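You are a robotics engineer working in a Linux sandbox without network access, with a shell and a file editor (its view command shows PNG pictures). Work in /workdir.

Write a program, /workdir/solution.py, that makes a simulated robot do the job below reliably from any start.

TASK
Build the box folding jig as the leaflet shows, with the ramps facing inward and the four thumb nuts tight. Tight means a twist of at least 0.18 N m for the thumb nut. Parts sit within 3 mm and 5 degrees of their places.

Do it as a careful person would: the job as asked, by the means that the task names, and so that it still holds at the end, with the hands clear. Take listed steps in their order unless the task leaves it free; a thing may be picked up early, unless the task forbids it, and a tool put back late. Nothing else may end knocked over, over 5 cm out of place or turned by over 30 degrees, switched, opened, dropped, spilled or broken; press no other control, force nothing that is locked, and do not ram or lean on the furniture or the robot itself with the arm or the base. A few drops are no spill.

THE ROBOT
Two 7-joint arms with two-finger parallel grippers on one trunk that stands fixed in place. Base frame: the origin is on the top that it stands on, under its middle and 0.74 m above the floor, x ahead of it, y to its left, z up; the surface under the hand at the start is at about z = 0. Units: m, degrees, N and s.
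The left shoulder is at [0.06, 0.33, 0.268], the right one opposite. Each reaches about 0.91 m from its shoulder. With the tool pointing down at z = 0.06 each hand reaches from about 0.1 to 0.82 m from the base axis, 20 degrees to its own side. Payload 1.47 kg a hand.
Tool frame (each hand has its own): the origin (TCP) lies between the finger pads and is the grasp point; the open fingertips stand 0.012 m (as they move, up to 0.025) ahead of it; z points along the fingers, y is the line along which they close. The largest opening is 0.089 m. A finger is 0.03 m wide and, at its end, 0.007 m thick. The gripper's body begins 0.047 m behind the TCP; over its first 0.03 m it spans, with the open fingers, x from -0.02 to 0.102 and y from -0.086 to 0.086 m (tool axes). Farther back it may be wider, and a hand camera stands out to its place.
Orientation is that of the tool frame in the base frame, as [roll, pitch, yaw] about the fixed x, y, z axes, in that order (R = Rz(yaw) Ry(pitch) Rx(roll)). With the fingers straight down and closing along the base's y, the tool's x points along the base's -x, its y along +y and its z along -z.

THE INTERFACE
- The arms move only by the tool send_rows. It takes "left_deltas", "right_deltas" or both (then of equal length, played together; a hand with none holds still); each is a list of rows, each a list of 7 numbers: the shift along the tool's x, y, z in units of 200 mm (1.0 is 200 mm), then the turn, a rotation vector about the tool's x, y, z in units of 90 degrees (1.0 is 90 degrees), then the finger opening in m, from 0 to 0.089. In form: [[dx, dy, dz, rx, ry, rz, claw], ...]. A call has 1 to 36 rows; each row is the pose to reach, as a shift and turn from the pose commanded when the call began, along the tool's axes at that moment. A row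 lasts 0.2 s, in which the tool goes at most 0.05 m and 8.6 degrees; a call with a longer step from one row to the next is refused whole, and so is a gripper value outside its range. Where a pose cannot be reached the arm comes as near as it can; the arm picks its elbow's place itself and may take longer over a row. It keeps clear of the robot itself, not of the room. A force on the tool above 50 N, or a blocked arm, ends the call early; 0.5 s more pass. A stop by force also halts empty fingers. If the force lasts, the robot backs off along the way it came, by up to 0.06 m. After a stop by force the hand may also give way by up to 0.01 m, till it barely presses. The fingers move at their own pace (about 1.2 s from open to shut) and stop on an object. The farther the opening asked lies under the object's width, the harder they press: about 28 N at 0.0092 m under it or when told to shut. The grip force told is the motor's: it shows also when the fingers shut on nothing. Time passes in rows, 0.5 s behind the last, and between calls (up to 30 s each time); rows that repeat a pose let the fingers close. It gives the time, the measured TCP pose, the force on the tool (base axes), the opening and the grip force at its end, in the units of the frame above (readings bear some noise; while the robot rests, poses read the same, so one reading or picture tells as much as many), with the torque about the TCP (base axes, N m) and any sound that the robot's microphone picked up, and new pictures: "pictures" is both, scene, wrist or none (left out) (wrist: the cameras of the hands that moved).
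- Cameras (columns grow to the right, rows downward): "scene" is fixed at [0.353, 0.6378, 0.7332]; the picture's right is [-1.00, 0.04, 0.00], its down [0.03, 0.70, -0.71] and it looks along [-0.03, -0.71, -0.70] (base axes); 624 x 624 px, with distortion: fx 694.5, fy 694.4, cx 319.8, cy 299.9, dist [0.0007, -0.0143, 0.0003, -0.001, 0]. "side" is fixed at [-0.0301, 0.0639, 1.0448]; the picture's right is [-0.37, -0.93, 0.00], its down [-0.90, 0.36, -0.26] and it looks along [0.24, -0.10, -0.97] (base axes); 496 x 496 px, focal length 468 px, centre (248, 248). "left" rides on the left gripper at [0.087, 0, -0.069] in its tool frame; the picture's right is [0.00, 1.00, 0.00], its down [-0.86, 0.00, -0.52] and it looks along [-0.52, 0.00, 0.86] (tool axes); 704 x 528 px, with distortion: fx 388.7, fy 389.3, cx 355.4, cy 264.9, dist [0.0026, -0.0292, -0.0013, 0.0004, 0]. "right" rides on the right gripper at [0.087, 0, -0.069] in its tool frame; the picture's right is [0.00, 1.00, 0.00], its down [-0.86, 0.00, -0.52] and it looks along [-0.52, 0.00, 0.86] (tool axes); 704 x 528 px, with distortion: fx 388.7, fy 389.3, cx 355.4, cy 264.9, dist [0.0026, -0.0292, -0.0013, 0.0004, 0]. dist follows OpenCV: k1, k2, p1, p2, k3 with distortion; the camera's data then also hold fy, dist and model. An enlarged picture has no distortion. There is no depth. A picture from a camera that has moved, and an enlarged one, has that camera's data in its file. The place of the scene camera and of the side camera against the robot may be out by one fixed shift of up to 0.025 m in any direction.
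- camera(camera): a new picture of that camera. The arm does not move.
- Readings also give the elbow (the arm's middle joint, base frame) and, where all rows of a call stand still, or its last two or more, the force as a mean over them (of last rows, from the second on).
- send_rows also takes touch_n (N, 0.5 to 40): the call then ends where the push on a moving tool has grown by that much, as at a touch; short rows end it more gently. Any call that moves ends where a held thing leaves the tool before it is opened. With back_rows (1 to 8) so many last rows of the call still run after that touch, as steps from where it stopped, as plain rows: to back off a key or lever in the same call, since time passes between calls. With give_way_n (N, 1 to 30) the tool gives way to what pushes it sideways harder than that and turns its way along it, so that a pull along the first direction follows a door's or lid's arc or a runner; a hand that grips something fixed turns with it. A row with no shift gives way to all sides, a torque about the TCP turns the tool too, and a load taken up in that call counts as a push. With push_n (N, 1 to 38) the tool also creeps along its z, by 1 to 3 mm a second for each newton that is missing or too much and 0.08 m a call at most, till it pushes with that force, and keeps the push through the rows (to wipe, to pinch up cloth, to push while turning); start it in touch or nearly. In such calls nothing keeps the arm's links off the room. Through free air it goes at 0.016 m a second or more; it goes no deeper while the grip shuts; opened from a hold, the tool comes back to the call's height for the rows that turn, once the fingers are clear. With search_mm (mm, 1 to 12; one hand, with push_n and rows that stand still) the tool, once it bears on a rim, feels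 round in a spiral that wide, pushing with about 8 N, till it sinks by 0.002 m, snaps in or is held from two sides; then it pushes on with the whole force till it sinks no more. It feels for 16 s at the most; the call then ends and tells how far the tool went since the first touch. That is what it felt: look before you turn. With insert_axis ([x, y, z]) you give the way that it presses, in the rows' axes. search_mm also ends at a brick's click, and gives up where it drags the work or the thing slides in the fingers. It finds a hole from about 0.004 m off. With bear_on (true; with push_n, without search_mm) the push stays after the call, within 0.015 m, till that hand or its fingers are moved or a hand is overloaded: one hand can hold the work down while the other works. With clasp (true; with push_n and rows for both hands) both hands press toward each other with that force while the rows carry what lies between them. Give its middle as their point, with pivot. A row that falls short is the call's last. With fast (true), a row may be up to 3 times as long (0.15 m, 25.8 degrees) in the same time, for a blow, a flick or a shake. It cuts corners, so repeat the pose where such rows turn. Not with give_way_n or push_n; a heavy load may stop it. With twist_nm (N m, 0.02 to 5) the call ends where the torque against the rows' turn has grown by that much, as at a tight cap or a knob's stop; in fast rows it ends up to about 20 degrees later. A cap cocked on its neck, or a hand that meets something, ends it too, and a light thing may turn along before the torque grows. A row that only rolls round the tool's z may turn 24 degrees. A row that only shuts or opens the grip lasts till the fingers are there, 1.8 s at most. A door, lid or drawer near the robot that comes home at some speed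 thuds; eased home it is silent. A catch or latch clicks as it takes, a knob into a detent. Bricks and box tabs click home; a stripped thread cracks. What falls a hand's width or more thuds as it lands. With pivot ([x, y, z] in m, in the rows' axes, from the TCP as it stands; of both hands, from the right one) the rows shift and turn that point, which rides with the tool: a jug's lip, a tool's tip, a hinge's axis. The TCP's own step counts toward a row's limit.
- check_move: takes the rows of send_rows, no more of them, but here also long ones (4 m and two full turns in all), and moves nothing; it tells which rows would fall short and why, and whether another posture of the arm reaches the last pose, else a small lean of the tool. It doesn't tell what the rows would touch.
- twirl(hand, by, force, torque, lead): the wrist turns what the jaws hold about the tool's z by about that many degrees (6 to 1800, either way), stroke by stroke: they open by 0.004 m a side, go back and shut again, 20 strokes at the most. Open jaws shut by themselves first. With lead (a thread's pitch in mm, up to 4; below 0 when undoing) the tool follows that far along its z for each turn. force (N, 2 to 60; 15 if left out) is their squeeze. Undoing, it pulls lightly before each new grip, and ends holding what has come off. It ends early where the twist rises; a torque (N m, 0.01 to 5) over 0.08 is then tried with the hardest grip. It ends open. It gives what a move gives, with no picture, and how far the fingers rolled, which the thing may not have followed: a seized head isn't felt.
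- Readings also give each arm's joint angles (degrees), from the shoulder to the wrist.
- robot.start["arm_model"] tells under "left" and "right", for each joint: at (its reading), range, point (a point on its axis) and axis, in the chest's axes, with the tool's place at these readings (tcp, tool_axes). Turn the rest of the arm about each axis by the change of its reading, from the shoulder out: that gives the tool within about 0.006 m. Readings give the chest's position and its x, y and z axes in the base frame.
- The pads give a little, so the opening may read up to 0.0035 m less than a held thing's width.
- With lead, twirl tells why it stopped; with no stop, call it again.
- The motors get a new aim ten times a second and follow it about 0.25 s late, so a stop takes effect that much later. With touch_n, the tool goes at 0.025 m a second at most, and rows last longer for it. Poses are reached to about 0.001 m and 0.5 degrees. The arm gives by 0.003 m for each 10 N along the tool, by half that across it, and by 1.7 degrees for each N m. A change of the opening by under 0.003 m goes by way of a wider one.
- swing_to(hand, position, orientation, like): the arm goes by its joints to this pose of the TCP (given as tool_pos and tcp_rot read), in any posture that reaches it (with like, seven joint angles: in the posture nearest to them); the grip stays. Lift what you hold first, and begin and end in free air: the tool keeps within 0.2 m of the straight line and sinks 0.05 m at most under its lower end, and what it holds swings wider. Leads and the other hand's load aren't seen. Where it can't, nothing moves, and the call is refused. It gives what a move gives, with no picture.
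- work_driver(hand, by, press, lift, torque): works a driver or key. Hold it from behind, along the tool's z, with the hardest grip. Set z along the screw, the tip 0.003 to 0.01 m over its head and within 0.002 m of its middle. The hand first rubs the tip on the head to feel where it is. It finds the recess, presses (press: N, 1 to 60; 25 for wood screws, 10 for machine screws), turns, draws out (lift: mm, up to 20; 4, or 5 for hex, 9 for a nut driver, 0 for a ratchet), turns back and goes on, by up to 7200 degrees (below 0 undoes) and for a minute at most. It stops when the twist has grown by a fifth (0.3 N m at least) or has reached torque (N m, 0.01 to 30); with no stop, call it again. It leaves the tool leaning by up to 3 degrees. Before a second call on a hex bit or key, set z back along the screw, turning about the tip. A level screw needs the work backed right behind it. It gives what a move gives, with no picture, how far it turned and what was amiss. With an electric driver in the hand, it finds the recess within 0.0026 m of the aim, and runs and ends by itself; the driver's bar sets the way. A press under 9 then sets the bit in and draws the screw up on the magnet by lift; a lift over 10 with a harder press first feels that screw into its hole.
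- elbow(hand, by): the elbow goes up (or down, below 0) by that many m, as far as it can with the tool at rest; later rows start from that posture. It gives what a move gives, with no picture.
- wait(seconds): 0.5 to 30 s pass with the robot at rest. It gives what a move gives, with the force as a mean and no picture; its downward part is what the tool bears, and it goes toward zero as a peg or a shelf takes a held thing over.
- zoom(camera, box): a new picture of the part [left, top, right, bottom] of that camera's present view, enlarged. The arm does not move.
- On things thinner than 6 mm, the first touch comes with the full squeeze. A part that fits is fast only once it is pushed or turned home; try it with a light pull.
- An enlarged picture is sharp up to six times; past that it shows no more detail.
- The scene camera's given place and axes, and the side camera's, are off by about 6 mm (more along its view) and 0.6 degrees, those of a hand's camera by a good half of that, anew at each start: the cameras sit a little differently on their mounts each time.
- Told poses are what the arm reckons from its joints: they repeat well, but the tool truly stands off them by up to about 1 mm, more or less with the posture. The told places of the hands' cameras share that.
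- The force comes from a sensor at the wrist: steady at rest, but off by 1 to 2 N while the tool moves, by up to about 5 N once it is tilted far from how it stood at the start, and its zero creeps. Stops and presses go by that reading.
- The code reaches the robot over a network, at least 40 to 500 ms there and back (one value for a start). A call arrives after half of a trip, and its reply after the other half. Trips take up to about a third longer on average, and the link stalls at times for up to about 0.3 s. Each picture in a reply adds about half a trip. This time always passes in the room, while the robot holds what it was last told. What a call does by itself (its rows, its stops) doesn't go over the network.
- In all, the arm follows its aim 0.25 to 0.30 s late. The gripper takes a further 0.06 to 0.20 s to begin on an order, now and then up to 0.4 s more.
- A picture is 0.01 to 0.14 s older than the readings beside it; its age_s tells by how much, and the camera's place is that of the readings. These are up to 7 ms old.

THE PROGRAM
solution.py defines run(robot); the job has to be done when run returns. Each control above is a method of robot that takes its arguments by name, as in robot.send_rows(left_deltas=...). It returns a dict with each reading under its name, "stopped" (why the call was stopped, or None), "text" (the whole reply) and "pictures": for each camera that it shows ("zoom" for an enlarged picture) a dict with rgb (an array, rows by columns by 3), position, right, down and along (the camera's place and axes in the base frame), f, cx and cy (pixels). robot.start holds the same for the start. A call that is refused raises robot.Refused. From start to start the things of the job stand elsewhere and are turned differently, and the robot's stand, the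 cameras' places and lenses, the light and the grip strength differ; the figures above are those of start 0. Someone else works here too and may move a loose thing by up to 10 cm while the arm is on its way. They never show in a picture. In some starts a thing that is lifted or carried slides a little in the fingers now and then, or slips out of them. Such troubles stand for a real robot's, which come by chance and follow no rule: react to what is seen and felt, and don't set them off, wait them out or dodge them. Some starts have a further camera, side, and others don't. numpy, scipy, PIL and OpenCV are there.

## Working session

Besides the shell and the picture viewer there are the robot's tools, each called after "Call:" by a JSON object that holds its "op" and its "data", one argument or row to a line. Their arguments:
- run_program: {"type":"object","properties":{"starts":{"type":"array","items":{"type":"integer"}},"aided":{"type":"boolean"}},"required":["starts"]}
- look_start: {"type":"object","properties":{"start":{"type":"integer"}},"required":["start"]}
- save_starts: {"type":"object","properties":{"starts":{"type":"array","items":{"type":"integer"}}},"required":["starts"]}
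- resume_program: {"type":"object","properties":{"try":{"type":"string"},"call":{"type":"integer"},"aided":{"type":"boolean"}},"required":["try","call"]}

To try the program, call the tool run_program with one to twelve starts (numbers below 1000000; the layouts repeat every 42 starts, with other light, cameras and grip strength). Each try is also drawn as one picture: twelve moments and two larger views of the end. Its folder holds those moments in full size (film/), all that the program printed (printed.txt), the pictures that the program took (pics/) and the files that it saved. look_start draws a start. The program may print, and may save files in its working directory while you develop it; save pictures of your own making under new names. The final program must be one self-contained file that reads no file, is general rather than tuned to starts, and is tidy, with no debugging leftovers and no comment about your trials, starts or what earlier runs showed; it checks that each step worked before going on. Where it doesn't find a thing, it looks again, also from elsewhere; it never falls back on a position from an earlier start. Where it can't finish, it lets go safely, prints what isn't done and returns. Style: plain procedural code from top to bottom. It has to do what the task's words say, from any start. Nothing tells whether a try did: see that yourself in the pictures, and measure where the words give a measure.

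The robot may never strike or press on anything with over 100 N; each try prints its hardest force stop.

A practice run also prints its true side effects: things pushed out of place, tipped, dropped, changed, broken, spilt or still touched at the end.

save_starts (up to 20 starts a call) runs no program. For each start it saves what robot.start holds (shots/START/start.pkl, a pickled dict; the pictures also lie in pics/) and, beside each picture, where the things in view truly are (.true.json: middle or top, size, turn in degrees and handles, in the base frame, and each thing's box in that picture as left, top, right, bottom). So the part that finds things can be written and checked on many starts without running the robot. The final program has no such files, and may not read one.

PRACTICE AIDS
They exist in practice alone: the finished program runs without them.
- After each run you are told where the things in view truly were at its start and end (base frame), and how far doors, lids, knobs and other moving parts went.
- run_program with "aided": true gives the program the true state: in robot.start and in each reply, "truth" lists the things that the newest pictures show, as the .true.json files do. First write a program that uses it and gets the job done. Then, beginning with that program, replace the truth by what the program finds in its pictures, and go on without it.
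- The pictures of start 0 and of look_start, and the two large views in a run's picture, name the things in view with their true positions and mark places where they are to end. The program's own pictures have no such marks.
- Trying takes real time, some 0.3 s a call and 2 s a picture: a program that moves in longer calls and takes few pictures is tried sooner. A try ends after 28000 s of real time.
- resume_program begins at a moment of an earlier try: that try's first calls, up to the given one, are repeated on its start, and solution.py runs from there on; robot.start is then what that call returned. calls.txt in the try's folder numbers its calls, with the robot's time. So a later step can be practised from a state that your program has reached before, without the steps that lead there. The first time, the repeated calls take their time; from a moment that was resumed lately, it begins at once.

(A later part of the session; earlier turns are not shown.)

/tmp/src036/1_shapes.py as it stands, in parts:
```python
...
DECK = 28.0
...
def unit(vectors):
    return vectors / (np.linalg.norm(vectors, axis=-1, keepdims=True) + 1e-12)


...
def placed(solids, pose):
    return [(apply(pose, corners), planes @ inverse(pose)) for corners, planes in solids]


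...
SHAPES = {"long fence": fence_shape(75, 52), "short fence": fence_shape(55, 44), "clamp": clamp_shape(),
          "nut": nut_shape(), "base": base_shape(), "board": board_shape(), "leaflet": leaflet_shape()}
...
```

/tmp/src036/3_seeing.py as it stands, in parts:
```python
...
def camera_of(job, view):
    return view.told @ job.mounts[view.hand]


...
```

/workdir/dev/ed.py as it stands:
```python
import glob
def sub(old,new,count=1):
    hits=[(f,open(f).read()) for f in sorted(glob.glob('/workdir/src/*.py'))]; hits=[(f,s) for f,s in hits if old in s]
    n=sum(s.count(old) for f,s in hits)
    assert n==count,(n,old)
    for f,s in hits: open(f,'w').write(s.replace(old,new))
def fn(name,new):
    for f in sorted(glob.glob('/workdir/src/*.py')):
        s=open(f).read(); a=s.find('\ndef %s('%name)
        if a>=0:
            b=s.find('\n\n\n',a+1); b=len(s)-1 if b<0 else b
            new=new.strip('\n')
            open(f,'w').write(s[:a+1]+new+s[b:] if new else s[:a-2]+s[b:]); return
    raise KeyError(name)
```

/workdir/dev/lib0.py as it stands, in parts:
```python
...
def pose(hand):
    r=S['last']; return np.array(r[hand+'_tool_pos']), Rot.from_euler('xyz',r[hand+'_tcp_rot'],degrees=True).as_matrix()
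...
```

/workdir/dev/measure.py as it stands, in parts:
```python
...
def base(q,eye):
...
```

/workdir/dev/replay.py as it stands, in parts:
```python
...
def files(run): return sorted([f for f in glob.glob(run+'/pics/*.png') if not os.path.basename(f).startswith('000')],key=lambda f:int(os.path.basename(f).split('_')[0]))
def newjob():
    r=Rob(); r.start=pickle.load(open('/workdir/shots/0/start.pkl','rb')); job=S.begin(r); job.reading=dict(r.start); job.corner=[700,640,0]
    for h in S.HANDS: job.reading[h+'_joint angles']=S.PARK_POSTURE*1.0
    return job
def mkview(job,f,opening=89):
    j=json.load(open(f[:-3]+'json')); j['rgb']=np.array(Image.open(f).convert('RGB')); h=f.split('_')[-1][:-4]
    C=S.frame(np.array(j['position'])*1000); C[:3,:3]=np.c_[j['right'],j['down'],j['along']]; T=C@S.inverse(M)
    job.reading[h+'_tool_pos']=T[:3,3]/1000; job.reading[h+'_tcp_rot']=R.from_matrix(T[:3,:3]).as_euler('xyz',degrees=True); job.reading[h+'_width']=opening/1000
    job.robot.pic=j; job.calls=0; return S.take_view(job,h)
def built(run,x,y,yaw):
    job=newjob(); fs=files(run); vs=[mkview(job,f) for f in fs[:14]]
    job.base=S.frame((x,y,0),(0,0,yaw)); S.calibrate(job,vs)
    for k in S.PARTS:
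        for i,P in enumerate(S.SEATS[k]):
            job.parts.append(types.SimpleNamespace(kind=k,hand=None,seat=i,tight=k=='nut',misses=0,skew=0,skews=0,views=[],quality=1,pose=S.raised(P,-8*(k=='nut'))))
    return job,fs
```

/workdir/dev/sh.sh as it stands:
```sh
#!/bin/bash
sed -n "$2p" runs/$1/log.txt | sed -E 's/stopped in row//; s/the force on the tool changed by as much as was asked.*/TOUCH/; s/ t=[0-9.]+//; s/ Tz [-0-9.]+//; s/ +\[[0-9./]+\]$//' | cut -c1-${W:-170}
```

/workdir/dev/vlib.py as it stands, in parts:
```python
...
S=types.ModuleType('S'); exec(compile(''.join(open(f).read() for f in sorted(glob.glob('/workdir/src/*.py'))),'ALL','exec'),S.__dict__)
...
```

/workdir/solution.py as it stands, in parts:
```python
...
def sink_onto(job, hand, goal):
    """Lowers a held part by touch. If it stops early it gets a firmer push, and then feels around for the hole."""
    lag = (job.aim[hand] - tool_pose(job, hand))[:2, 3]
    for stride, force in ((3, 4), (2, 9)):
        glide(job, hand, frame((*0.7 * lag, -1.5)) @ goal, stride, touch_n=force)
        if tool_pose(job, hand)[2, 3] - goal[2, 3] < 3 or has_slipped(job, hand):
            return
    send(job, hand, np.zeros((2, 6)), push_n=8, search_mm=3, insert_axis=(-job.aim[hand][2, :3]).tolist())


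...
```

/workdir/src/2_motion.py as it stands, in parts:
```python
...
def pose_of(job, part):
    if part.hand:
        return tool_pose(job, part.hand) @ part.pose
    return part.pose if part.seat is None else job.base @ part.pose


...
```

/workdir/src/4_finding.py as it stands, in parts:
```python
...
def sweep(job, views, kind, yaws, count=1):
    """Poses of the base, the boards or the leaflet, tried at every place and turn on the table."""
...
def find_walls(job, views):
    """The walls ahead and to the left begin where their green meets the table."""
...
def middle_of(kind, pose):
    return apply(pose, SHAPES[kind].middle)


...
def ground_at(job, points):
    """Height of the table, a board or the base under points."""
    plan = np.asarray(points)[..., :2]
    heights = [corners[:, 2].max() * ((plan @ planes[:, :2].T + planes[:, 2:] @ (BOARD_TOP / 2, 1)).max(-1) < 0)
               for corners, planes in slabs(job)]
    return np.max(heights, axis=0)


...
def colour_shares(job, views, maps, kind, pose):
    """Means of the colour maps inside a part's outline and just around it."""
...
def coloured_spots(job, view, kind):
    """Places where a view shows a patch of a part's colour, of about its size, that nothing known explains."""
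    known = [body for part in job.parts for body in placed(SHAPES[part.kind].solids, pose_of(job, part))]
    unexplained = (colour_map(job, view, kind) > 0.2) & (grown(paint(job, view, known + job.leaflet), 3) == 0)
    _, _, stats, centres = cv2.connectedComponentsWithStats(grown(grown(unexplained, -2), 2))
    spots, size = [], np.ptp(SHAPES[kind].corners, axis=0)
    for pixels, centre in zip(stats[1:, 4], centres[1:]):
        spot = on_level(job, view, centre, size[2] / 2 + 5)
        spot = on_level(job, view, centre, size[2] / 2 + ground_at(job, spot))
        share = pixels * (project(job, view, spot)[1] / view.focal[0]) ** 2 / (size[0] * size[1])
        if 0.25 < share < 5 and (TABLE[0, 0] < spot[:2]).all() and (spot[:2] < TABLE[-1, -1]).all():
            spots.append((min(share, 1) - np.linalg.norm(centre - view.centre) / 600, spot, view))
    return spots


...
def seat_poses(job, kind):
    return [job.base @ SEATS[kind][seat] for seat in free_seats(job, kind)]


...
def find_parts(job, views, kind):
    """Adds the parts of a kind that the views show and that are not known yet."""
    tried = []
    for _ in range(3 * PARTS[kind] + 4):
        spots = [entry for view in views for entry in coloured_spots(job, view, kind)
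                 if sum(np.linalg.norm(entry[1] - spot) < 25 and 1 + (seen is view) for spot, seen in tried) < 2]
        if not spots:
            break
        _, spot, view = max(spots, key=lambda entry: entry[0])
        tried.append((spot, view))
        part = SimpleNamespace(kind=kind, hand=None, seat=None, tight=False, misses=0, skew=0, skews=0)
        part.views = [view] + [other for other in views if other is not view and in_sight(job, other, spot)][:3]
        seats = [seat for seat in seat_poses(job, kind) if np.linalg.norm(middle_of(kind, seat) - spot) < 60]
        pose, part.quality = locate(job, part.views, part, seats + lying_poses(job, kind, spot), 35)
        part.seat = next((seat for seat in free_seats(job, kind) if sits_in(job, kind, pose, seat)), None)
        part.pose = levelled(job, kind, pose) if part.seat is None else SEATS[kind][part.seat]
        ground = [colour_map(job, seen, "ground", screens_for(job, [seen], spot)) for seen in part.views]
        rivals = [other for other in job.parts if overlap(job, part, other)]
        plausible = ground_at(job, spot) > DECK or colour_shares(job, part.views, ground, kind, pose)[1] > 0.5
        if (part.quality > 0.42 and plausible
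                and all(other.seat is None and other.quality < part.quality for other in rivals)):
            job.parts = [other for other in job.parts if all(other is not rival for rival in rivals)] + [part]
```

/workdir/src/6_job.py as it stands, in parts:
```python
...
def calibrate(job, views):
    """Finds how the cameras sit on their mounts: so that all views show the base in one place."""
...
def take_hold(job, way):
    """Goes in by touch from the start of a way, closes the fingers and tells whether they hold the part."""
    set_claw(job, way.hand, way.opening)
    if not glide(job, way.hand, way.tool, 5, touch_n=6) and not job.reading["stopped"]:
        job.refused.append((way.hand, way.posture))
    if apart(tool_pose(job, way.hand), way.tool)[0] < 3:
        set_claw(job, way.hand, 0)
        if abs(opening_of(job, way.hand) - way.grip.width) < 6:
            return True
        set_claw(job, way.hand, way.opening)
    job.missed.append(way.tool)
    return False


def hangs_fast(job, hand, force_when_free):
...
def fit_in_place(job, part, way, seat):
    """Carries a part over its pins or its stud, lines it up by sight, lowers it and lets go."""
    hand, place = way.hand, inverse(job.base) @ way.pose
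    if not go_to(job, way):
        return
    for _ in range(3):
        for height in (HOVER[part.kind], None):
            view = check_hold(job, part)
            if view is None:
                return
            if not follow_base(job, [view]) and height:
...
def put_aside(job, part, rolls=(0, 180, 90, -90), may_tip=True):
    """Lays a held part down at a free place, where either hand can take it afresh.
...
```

```bash
cd /workdir; grep -vE "^#[0-9]+ (camera|swing)|< fit" runs/039_start214/log.txt | sed -E 's/; the commanded.*//; s/Tz [-0-9.]+ //' | cut -c1-170 | head -90
```

```text
#1 send_ r t=897.9 [159.6, -81.8, 89.9] [-179.5, -0.3, -36.5] F [0.0, 0.0, 0.0] w 29.2  !['the right tool went since the first touch: [0.0001, -0.0002, -0.0002]', 'stoppe
  < hold q0.84 [ 0.2  0.1 -0. ] 0.4
#3 send_ r t=899.8 [158.8, -83.3, 90.6] [-179.7, -0.2, -36.5] F [-0.7, 0.9, -10.7] w 29.2   [18]
#4 send_ r t=900.8 [159.4, -82.4, 89.4] [-179.6, -0.4, -36.5] F [-0.6, -3.6, -2.3] w 29.2   [19]
  < hangs_fast PULL True
#5 send_ r t=902.4 [159.5, -82.1, 89.7] [-179.6, -0.4, -36.5] F [0.0, 0.2, 0.1] w 36.3   [22]
#6 send_ r t=904.0 [159.4, -82.7, 159.8] [-179.6, -0.4, -36.5] F [0.0, 0.0, 0.1] w 36.3   [23]
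> pick_up nu[158.7 -82.5  70.7] y99 t1 right cost 0.9 grip 0.0
#7 send_ r t=912.1 [159.4, -82.6, 159.7] [-179.6, -0.4, -36.5] F [0.0, 0.0, 0.0] w 45.1   [33]
#8 send_ r t=913.1 [158.9, -82.8, 160.8] [-179.9, 0.7, -36.5] F [0.1, 0.1, 0.3] w 45.1   [34]
  < locate nu loose q0.83 [ 0.1 -0.7  1.2  0.7  0.3  0. ]
  < look_again nu[159.4 -82.3  71.9] y99 t1
#10 send_ r t=919.8 [161.2, -81.1, 162.1] [179.3, 1.0, -36.5] F [0.2, 0.1, 0.1] w 45.1   [44]
#11 send_ r t=923.4 [160.2, -81.8, 92.3] [179.2, 0.9, -36.5] F [-0.1, 0.2, 0.0] w 45.1   [46]
#12 send_ r t=925.0 [160.0, -82.2, 92.1] [179.2, 0.9, -36.5] F [-0.7, -0.8, 0.3] w 29.2   [49]
#13 send_ r t=926.0 [159.5, -83.4, 93.0] [179.1, 1.0, -36.5] F [-0.4, 0.3, -10.8] w 29.2   [50]
#14 send_ r t=927.0 [159.6, -82.5, 92.0] [179.2, 0.8, -36.5] F [-1.4, -4.5, 0.2] w 29.2   [52]
  < hangs_fast PULL True
#15 send_ r t=928.9 [159.7, -82.4, 92.0] [179.2, 0.9, -36.5] F [-0.1, 0.0, 0.1] w 36.3   [54]
#16 send_ r t=930.5 [160.4, -81.6, 162.1] [179.6, 1.2, -36.5] F [0.0, 0.2, 0.1] w 36.3   [55]
> find_base_again SEARCH ()
#18 send_ r t=934.2 [254.2, -177.5, 338.8] [179.8, -23.0, -89.8] F [-0.1, 0.3, -0.2] w 88.8   [58]
  < pick_up FAILED
> search SEARCH ('nut', 3)
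  < locate nu loose q0.28 [ 5.5  2.5  2.2  1.  -0.7 -0. ]
  < locate nu loose q0.32 [  11.2  -15.4   16.4   10.5 -121.3 -122.8]
  < locate nu loose q0.53 [-5.4 13.6 15.2 86.2 18.9 19.9]
  < locate nu loose q0.84 [-2.8  0.5 -0.  -0.3 -1.4 -0. ]
> pick_up nu[ 431.9 -164.2    7. ] y-0 t0 right cost 3.0 grip 0.0
#26 send_ r t=951.5 [217.4, -140.0, 266.3] [-179.9, -6.0, -44.9] F [-0.3, 0.2, 0.2] w 45.1   [79]
  < locate nu loose q0.89 [-0.7  0.   1.3  0.3  1.2 -0. ]
  < locate nu loose q0.87 [-0.1  0.1 -0.5  0.  -0.8  0. ]
  < look_again nu[ 431.2 -164.1    7. ] y-0 t0
#29 send_ r t=962.4 [432.0, -164.2, 97.2] [179.8, 0.1, -0.1] F [-0.1, 0.6, 0.2] w 45.1   [93]
#30 send_ r t=966.0 [431.7, -164.1, 26.7] [179.8, 0.1, -0.1] F [0.1, 0.2, 0.2] w 45.1   [95]
#31 send_ r t=967.7 [431.6, -164.1, 26.8] [179.8, 0.1, -0.1] F [0.2, 0.4, 0.1] w 28.9   [96]
#32 send_ r t=969.3 [431.4, -164.0, 96.9] [179.8, 0.1, -0.1] F [0.1, 0.1, -0.6] w 28.9   [97]
  < hold q0.81 [-0.4 -0.5 -1.3] 0.5
> fit_in_place nu[ 430.9 -163.6   78.2] y180 t1 in r
  < hold q0.84 [ 0.8 -0.6 -0. ] 0.1
> find_base_again SEARCH ()
  < hold q0.82 [ 0.7  1.  -0.1] 0.6
> fit_in_place nu[196.1 -57.7 302.7] y-45 t6 in r
  < hold q0.87 [ 0.5 -0.3  0.2] 0.1
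#44 send_ r t=985.9 [159.7, -82.9, 107.9] [180.0, -0.3, 128.3] F [0.1, 0.4, -0.4] w 28.9   [123]
  < hold q0.86 [0.1 0.  0. ] 0.2
#46 send_ r t=988.1 [159.9, -82.0, 104.3] [180.0, -0.3, 128.3] F [-0.1, 0.1, 0.2] w 28.9  !["stopped in row 4 (right hand): the force on the tool changed by as much as wa
#47 send_ r t=989.4 [159.9, -82.1, 104.3] [180.0, -0.3, 128.3] F [-0.2, 0.0, 1.1] w 28.9  !["stopped in row 4 (right hand): the force on the tool changed by as much as wa
#48 send_ r t=1006.6 [162.4, -79.6, 104.1] [179.9, -0.6, 127.8] F [-3.6, 2.1, 7.3] w 28.9  !['the right tool went since the first touch: [0.0021, 0.0023, -0.0001]'] [157]
  < sink_onto STUCK [ 2.6  3.3 14. ]
  < hold q0.80 [ 0.  -0.2 -0.2] 0.3
#50 send_ r t=1008.4 [162.2, -80.6, 105.4] [-179.8, -0.2, 128.3] F [0.1, 0.2, -0.8] w 28.9   [161]
  < hangs_fast PULL False
#51 send_ r t=1009.8 [161.9, -81.1, 160.1] [-179.8, -0.2, 128.3] F [0.1, 0.4, -0.7] w 28.9   [162]
  < hold q0.87 [-0.2  0.  -0.4] 0.1
#53 send_ r t=1012.8 [159.8, -83.1, 108.2] [-179.9, -0.6, 128.8] F [0.3, 0.5, -0.4] w 28.9   [166]
  < hold q0.86 [ 0.2  0.3 -0. ] 0.1
#55 send_ r t=1014.9 [160.2, -82.1, 104.2] [180.0, -0.6, 128.8] F [-0.2, 0.2, 0.5] w 28.9  !["stopped in row 4 (right hand): the force on the tool changed by as much as w
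#56 send_ r t=1016.2 [160.3, -83.0, 103.8] [180.0, -0.6, 128.7] F [-0.1, -0.4, 1.3] w 28.9  !["stopped in row 4 (right hand): the force on the tool changed by as much as 
#57 send_ r t=1033.3 [161.3, -85.1, 103.7] [179.6, -0.7, 128.7] F [3.6, 1.6, 8.4] w 28.9  !['the right tool went since the first touch: [0.001, -0.0025, -0.0002]'] [201]
  < sink_onto STUCK [ 1.4 -1.9 14.1]
  < hold q0.88 [-0.1 -0.1 -0.3] 0.3
#59 send_ r t=1035.0 [159.1, -87.2, 104.2] [-180.0, -0.5, 128.7] F [0.2, 0.4, -0.4] w 28.9   [205]
  < hangs_fast PULL False
#60 send_ r t=1036.4 [158.9, -87.1, 160.0] [179.9, -0.6, 128.6] F [0.2, 0.5, -0.8] w 28.9   [206]
  < hold q0.87 [ 0.2 -0.1  0.5] 0.1
#62 send_ r t=1039.1 [160.1, -83.1, 108.5] [179.6, -1.2, 128.2] F [-0.1, 0.4, -0.6] w 28.9   [209]
  < hold q0.86 [-0.  -0.2 -0. ] 0.0
#64 send_ r t=1041.4 [160.4, -82.9, 103.8] [179.7, -1.2, 128.2] F [0.0, -0.2, 0.3] w 28.9  !["stopped in row 4 (right hand): the force on the tool changed by as much as w
#65 send_ r t=1042.6 [160.4, -82.9, 103.8] [179.7, -1.2, 128.2] F [-0.3, 0.1, 0.7] w 28.9  !["stopped in row 3 (right hand): the force on the tool changed by as much as w
#66 send_ r t=1059.8 [162.0, -84.2, 103.9] [179.2, -1.0, 127.5] F [1.9, 3.0, 5.4] w 28.9  !['the right tool went since the first touch: [0.0016, -0.0017, -0.0003]'] [245]
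  < sink_onto STUCK [ 2.  -1.  14.2]
  < hold q0.87 [-0.3 -0.   0.2] 0.4
#68 send_ r t=1061.5 [160.9, -86.8, 104.2] [179.4, -1.0, 128.1] F [-0.3, 0.2, -0.8] w 28.9   [249]
  < hangs_fast PULL False
#69 send_ r t=1063.0 [160.9, -85.9, 160.6] [179.8, -1.0, 128.1] F [0.2, 0.4, -0.8] w 28.9   [250]
> put_aside nu[159.5 -84.9 142. ] y-52 t0 in r
  < hold q0.87 [-0.7 -0.5 -0.6] 0.6
#72 send_ r t=1073.1 [321.1, 39.1, 34.5] [179.4, -1.8, 83.6] F [0.4, 0.1, 0.3] w 28.9  !["stopped in row 21 (right hand): the force on the tool changed by as much as was 
#73 send_ r t=1074.3 [321.0, 39.2, 34.5] [179.4, -1.8, 83.6] F [0.1, 0.2, 0.0] w 36.3   [263]
#74 send_ r t=1075.9 [320.9, 38.9, 105.0] [179.4, -1.8, 83.6] F [-0.1, 0.3, -0.4] w 36.3   [264]
> pick_up nu[320.3  40.4  16.5] y-96 t0 right cost 0.7 grip 0.0
#75 send_ r t=1082.4 [320.9, 38.9, 104.6] [179.4, -1.8, 83.6] F [0.1, 0.0, -0.2] w 45.1   [271]
#76 send_ r t=1083.4 [319.9, 40.5, 106.3] [179.6, 0.2, 83.6] F [0.2, 0.3, -0.2] w 45.1   [272]
  < locate nu loose q0.89 [-0.7 -0.3  0.3 -1.2 -0.4 -0. ]
  < look_again nu[320.2  41.2  15. ] y-96 t0
#78 send_ r t=1091.2 [320.4, 40.8, 105.2] [-179.8, -0.2, 83.5] F [0.1, 0.0, -0.2] w 45.1   [282]
#79 send_ r t=1094.8 [320.1, 40.6, 34.6] [-179.8, -0.1, 83.6] F [0.1, 0.1, -0.2] w 45.1   [283]
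#80 send_ r t=1096.5 [320.2, 40.6, 34.9] [-179.8, -0.1, 83.6] F [0.3, 0.0, 0.3] w 28.9   [284]
#81 send_ r t=1098.1 [320.3, 40.9, 105.2] [-179.8, -0.1, 83.6] F [-0.1, 0.2, -0.9] w 28.9   [286]
```

```bash
cd /workdir && cat > /tmp/t7.py <<'EOF'
import sys; sys.path.insert(0,'dev')
from replay import *
B={193:(348,-270,90),182:(315,-64,171),178:(253,136,178),202:(283,-275,13),175:(348,130,90),207:(348,-170,90)}
for n in list(B)[int(sys.argv[1])::2]:
  job,fs=built('runs/036_start%d'%n,*B[n]); allp=job.parts; out=[]
  vs=[mkview(job,f) for f in fs[-2:]]; t=time.time()
  for i in (0,2,4,5,8,9,10,11):
    job.parts=[p for p in allp if p is not allp[i]]; S.find_parts(job,vs,allp[i].kind)
    out.append((allp[i].kind[:2],[(p.seat,round(float(p.quality),2)) for p in job.parts[11:] if np.linalg.norm(S.pose_of(job,p)[:2,3]-job.base[:2,3])<160]))
  print(n,out,'%.0f s'%(time.time()-t),flush=True)
EOF
(OMP_NUM_THREADS=1 python3 /tmp/t7.py 0 & OMP_NUM_THREADS=1 python3 /tmp/t7.py 1; wait)
```

```text
193 [('lo', [(0, 0.71)]), ('sh', [(0, 0.64)]), ('cl', []), ('cl', [(1, 0.62)]), ('nu', []), ('nu', []), ('nu', []), ('nu', [])] 6 s
182 [('lo', [(0, 0.71)]), ('sh', [(0, 0.69)]), ('cl', [(0, 0.61)]), ('cl', []), ('nu', []), ('nu', []), ('nu', []), ('nu', [])] 5 s
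178 [('lo', [(0, 0.73)]), ('sh', [(0, 0.68)]), ('cl', []), ('cl', []), ('nu', []), ('nu', []), ('nu', []), ('nu', [])] 4 s
202 [('lo', [(0, 0.73)]), ('sh', [(0, 0.71)]), ('cl', []), ('cl', [(1, 0.59)]), ('nu', []), ('nu', []), ('nu', []), ('nu', [])] 4 s
207 [('lo', [(0, 0.69)]), ('sh', [(0, 0.67)]), ('cl', [(0, 0.52)]), ('cl', []), ('nu', []), ('nu', []), ('nu', []), ('nu', [])] 6 s
175 [('lo', [(0, 0.76)]), ('sh', [(None, 0.71)]), ('cl', [(0, 0.5)]), ('cl', []), ('nu', []), ('nu', []), ('nu', []), ('nu', [])] 8 s
```

```bash
cd /workdir && cat > /tmp/e4.py <<'EOF'
import sys; sys.path.insert(0,'dev')
from ed import *
sub('''that nothing known explains."""
    known = [body for part in job.parts for body in placed(SHAPES[part.kind].solids, pose_of(job, part))]
''','''that nothing known explains.
    Only the blue of the clamps cannot be taken for the colour of another part."""
    known = [body for part in job.parts if (part.kind == "clamp") == (kind == "clamp")
             for body in placed(SHAPES[part.kind].solids, pose_of(job, part))]
''')
sub('''        seats = [seat for seat in seat_poses(job, kind) if np.linalg.norm(middle_of(kind, seat) - spot) < 60]
''','''        ray = unit(spot - camera_of(job, view)[:3, 3])
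        seats = [seat for seat in seat_poses(job, kind)
                 if np.linalg.norm(np.cross(middle_of(kind, seat) - spot, ray)) < 45]
''')
sub('''        plausible = ground_at(job, spot) > DECK or colour_shares(job, part.views, ground, kind, pose)[1] > 0.5
''','''        on_jig = part.seat is not None or ground_at(job, spot) > DECK
        plausible = on_jig or colour_shares(job, part.views, ground, kind, pose)[1] > 0.5
''')
sub('''    job.missed.append(way.tool)
    put_aside(job, part)
''','''    job.missed.append(way.tool)
    job.last_seen, job.just_lost = way.pose[:3, 3], True
    put_aside(job, part)
''')
sub('''lines it up by sight, lowers it and lets go."""''','''lines it up by sight, lowers it and lets go.
    If it will not go on, it is put aside, and a lost part is looked for there."""''')
EOF
python3 /tmp/e4.py; sed -i 's/job.parts=\[p for p in allp if p is not allp\[i\]\]; S.find/job.parts=[p for p in allp if p is not allp[i]]; S.find/' /tmp/t7.py
(OMP_NUM_THREADS=1 python3 /tmp/t7.py 0 & OMP_NUM_THREADS=1 python3 /tmp/t7.py 1; wait)
```

```text
182 [('lo', [(0, 0.71)]), ('sh', [(0, 0.69)]), ('cl', [(0, 0.61)]), ('cl', [(1, 0.62)]), ('nu', [(0, 0.48)]), ('nu', [(1, 0.53)]), ('nu', [(2, 0.68)]), ('nu', [(3, 0.51)])] 6 s
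193 [('lo', [(0, 0.71)]), ('sh', [(0, 0.64)]), ('cl', [(0, 0.54)]), ('cl', [(1, 0.62)]), ('nu', [(0, 0.76)]), ('nu', [(1, 0.65)]), ('nu', [(2, 0.59)]), ('nu', [(3, 0.78)])] 9 s
202 [('lo', [(0, 0.73)]), ('sh', [(0, 0.71)]), ('cl', [(0, 0.62)]), ('cl', [(1, 0.59)]), ('nu', [(0, 0.6)]), ('nu', [(1, 0.52)]), ('nu', []), ('nu', [(3, 0.69)])] 7 s
178 [('lo', [(0, 0.73)]), ('sh', [(0, 0.68)]), ('cl', [(0, 0.61)]), ('cl', [(1, 0.58)]), ('nu', [(0, 0.65)]), ('nu', [(1, 0.51)]), ('nu', [(2, 0.47)]), ('nu', [(3, 0.59)])] 7 s
207 [('lo', [(0, 0.69)]), ('sh', [(0, 0.67)]), ('cl', [(0, 0.52)]), ('cl', [(1, 0.46)]), ('nu', [(0, 0.69)]), ('nu', [(1, 0.62)]), ('nu', [(2, 0.75)]), ('nu', [(3, 0.53)])] 7 s
175 [('lo', [(0, 0.76)]), ('sh', [(None, 0.71)]), ('cl', [(0, 0.5)]), ('cl', [(1, 0.59)]), ('nu', [(0, 0.59)]), ('nu', [(1, 0.69)]), ('nu', [(2, 0.53)]), ('nu', [(3, 0.74)])] 6 s
```

```bash
cd /workdir && cat > /tmp/t8.py <<'EOF'
import sys; sys.path.insert(0,'dev')
from replay import *
O=types.ModuleType('O'); exec(''.join(open(f).read() for f in sorted(glob.glob('/tmp/src036/*.py'))),O.__dict__)
for run in sorted(glob.glob('runs/036_*')+glob.glob('runs/035_*'))[int(sys.argv[1])::2]:
  job=newjob(); fs=files(run); vs=[mkview(job,f) for f in fs[:14]]; t=time.time()
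  job.base=S.sweep(job,vs[:8],'base',range(0,180,4))[0]; lf=S.sweep(job,vs[:8],'leaflet',range(-45,46,3))
  job.leaflet=[b for p in lf for b in S.placed(S.SHAPES['leaflet'].solids,p)]
  S.find_walls(job,vs[:8]); S.calibrate(job,vs)
  job.boards=[b for p in S.sweep(job,vs,'board',range(0,180,3),2) for b in S.placed(S.SHAPES['board'].solids,p)]
  res=[]
  for Mod in (O,S):
    job.parts=[]
    for k in ("short fence", "clamp", "long fence", "nut"): Mod.find_parts(job,vs,k)
    res.append(job.parts)
  d=max(min(np.linalg.norm(S.middle_of(p.kind,p.pose)-S.middle_of(q.kind,q.pose)) for q in res[0]) for p in res[1])
  print(run[5:],len(lf),len(job.boards),len(res[0]),len(res[1]),'%.1f'%d,[p.seat for p in res[1] if p.seat is not None],'%.0f s'%(time.time()-t),flush=True)
EOF
(OMP_NUM_THREADS=1 timeout 400 python3 /tmp/t8.py 0 & OMP_NUM_THREADS=1 timeout 400 python3 /tmp/t8.py 1; wait)
```

```text
035_start148 1 2 12 12 0.0 [] 44 s
035_start145 1 2 12 12 0.0 [] 55 s
035_start151 1 2 12 12 0.0 [] 37 s
035_start149 1 2 12 12 0.0 [] 62 s
035_start156 1 2 12 12 0.0 [] 43 s
035_start155 1 2 12 12 0.0 [] 37 s
035_start158 1 2 12 12 0.0 [] 39 s
035_start157 1 2 12 12 0.0 [] 44 s
035_start161 1 2 12 12 0.0 [] 45 s
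035_start160 1 2 13 13 0.0 [] 48 s
035_start172 1 2 12 12 0.0 [] 54 s
035_start163 1 2 12 12 0.0 [] 38 s
036_start175 1 2 12 12 0.0 [] 35 s
036_start173 1 2 12 12 0.0 [] 41 s
036_start182 1 2 12 12 0.0 [] 51 s
036_start178 1 2 12 12 0.0 [] 50 s
036_start185 1 2 12 12 0.0 [] 38 s
```

```bash
cd /workdir && python3 - <<'EOF'
import sys; sys.path.insert(0,'dev')
from ed import *
sub("((3, 4), (2, 9))","((3, 4), (2, 8))")
EOF
cat src/*.py > solution.py && python3 -m py_compile solution.py && awk 'length>120' solution.py; python3 -m pyflakes solution.py 2>&1 | head; rm -rf /tmp/src040; cp -r src /tmp/src040; diff <(cat /tmp/src036/*.py) solution.py | grep '^>' | head -120
```

```text
python3.13: No module named pyflakes
> def upward_force(job, hand):
>     return job.reading[hand + "_ft_force"][2]
> 
> 
> def marks_of(job, kind):
>     """Points of a large thing, the colour to look for at each, and whether it is expected there.
>     On the base, the parts that sit in their places count with their own tops and colours."""
>         return apply(SHEET, points), [kind] * len(points), inked
>     colours, expected = np.full(len(points), kind, object), (np.abs(points) <= size).all(1) & ~on_paper
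>     for part in job.parts:
>         if kind == "base" and part.seat is not None:
>             for corners, _ in placed(SHAPES[part.kind].solids, part.pose):
>                 under = (points > corners.min(0))[:, :2].all(1) & (points < corners.max(0)).all(1)
>                 points[under, 2], colours[under] = corners[:, 2].max().round(), part.kind
>     return points, colours, expected
>     points, colours, expected = marks_of(job, kind)
>     weights = np.where(expected, 0.5 / expected.sum(), -0.5 / (~expected).sum()).astype(np.float32)
>     maps = {colour: [colour_map(job, view, colour) for view in views] for colour in set(colours)}
>     layers = {(colour, height): np.pad(table_map(job, views, maps[colour], height), 50)
>               for colour, height in set(zip(colours, points[:, 2]))}
>         for (row, column), colour, height, weight in zip(cells, colours, points[:, 2], weights):
>             score += weight * layers[colour, height][row:row + rows, column:column + columns]
>     """Places where a view shows a patch of a part's colour, of about its size, that nothing known explains.
>     Only the blue of the clamps cannot be taken for the colour of another part."""
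>     known = [body for part in job.parts if (part.kind == "clamp") == (kind == "clamp")
>              for body in placed(SHAPES[part.kind].solids, pose_of(job, part))]
>         ray = unit(spot - camera_of(job, view)[:3, 3])
>         seats = [seat for seat in seat_poses(job, kind)
>                  if np.linalg.norm(np.cross(middle_of(kind, seat) - spot, ray)) < 45]
>         on_jig = part.seat is not None or ground_at(job, spot) > DECK
>         plausible = on_jig or colour_shares(job, part.views, ground, kind, pose)[1] > 0.5
>     """Looks for the base afresh, with the parts that sit on it by now."""
>         fitted = [body for part in job.parts if part.seat is not None
>                   for body in placed(SHAPES[part.kind].solids, part.pose)]
>         starts = [rough @ frame((7 * x, 7 * y, 0), (0, 0, 2 * yaw))
>                   for rough in sweep(job, views, "base", yaw_of(job.base) + np.arange(-88, 89, 4))
>                   for x, y, yaw in product((-1, 0, 1), repeat=3)]
>         fits = [fit(job, views, "base", start, LEVEL, placed(fitted, start)) for start in starts]
>         job.base = max(fits, key=lambda result: result[1], default=(job.base, 0))[0]
>     pose, part.quality = locate(job, views, part, guesses, 2, (1, 1, 2, 0.6, 0.6, 2))
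> def hangs_fast(job, hand, force_when_free):
>     """Tries with a light pull whether what the fingers hold is caught on the jig and would lift it."""
>     withdraw(job, hand, distance=5)
>     if force_when_free - upward_force(job, hand) < 6:
>         return False
>     withdraw(job, hand, distance=-5)
>     return True
> 
> 
>     force_when_free, on_jig = upward_force(job, way.hand), middle_of(part.kind, part.pose)[2] > PIN_TOP
>         if on_jig and hangs_fast(job, way.hand, force_when_free):
>             release(job, part, way.up)
>             forget(job, part)
>             find_base_again(job)
>             return
>     """Lowers a held part by touch. If it stops early it gets a firmer push, and then feels around for the hole."""
>     for stride, force in ((3, 4), (2, 8)):
>         glide(job, hand, frame((*0.7 * lag, -1.5)) @ goal, stride, touch_n=force)
>         if tool_pose(job, hand)[2, 3] - goal[2, 3] < 3 or has_slipped(job, hand):
>             return
>     send(job, hand, np.zeros((2, 6)), push_n=8, search_mm=3, insert_axis=(-job.aim[hand][2, :3]).tolist())
>     """Carries a part over its pins or its stud, lines it up by sight, lowers it and lets go.
>     If it will not go on, it is put aside, and a lost part is looked for there."""
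>         force_when_free = upward_force(job, hand)
>         if (offset[2] < 3.5 and np.linalg.norm(offset[:2]) < 7) or hangs_fast(job, hand, force_when_free):
>     job.last_seen, job.just_lost = way.pose[:3, 3], True
```

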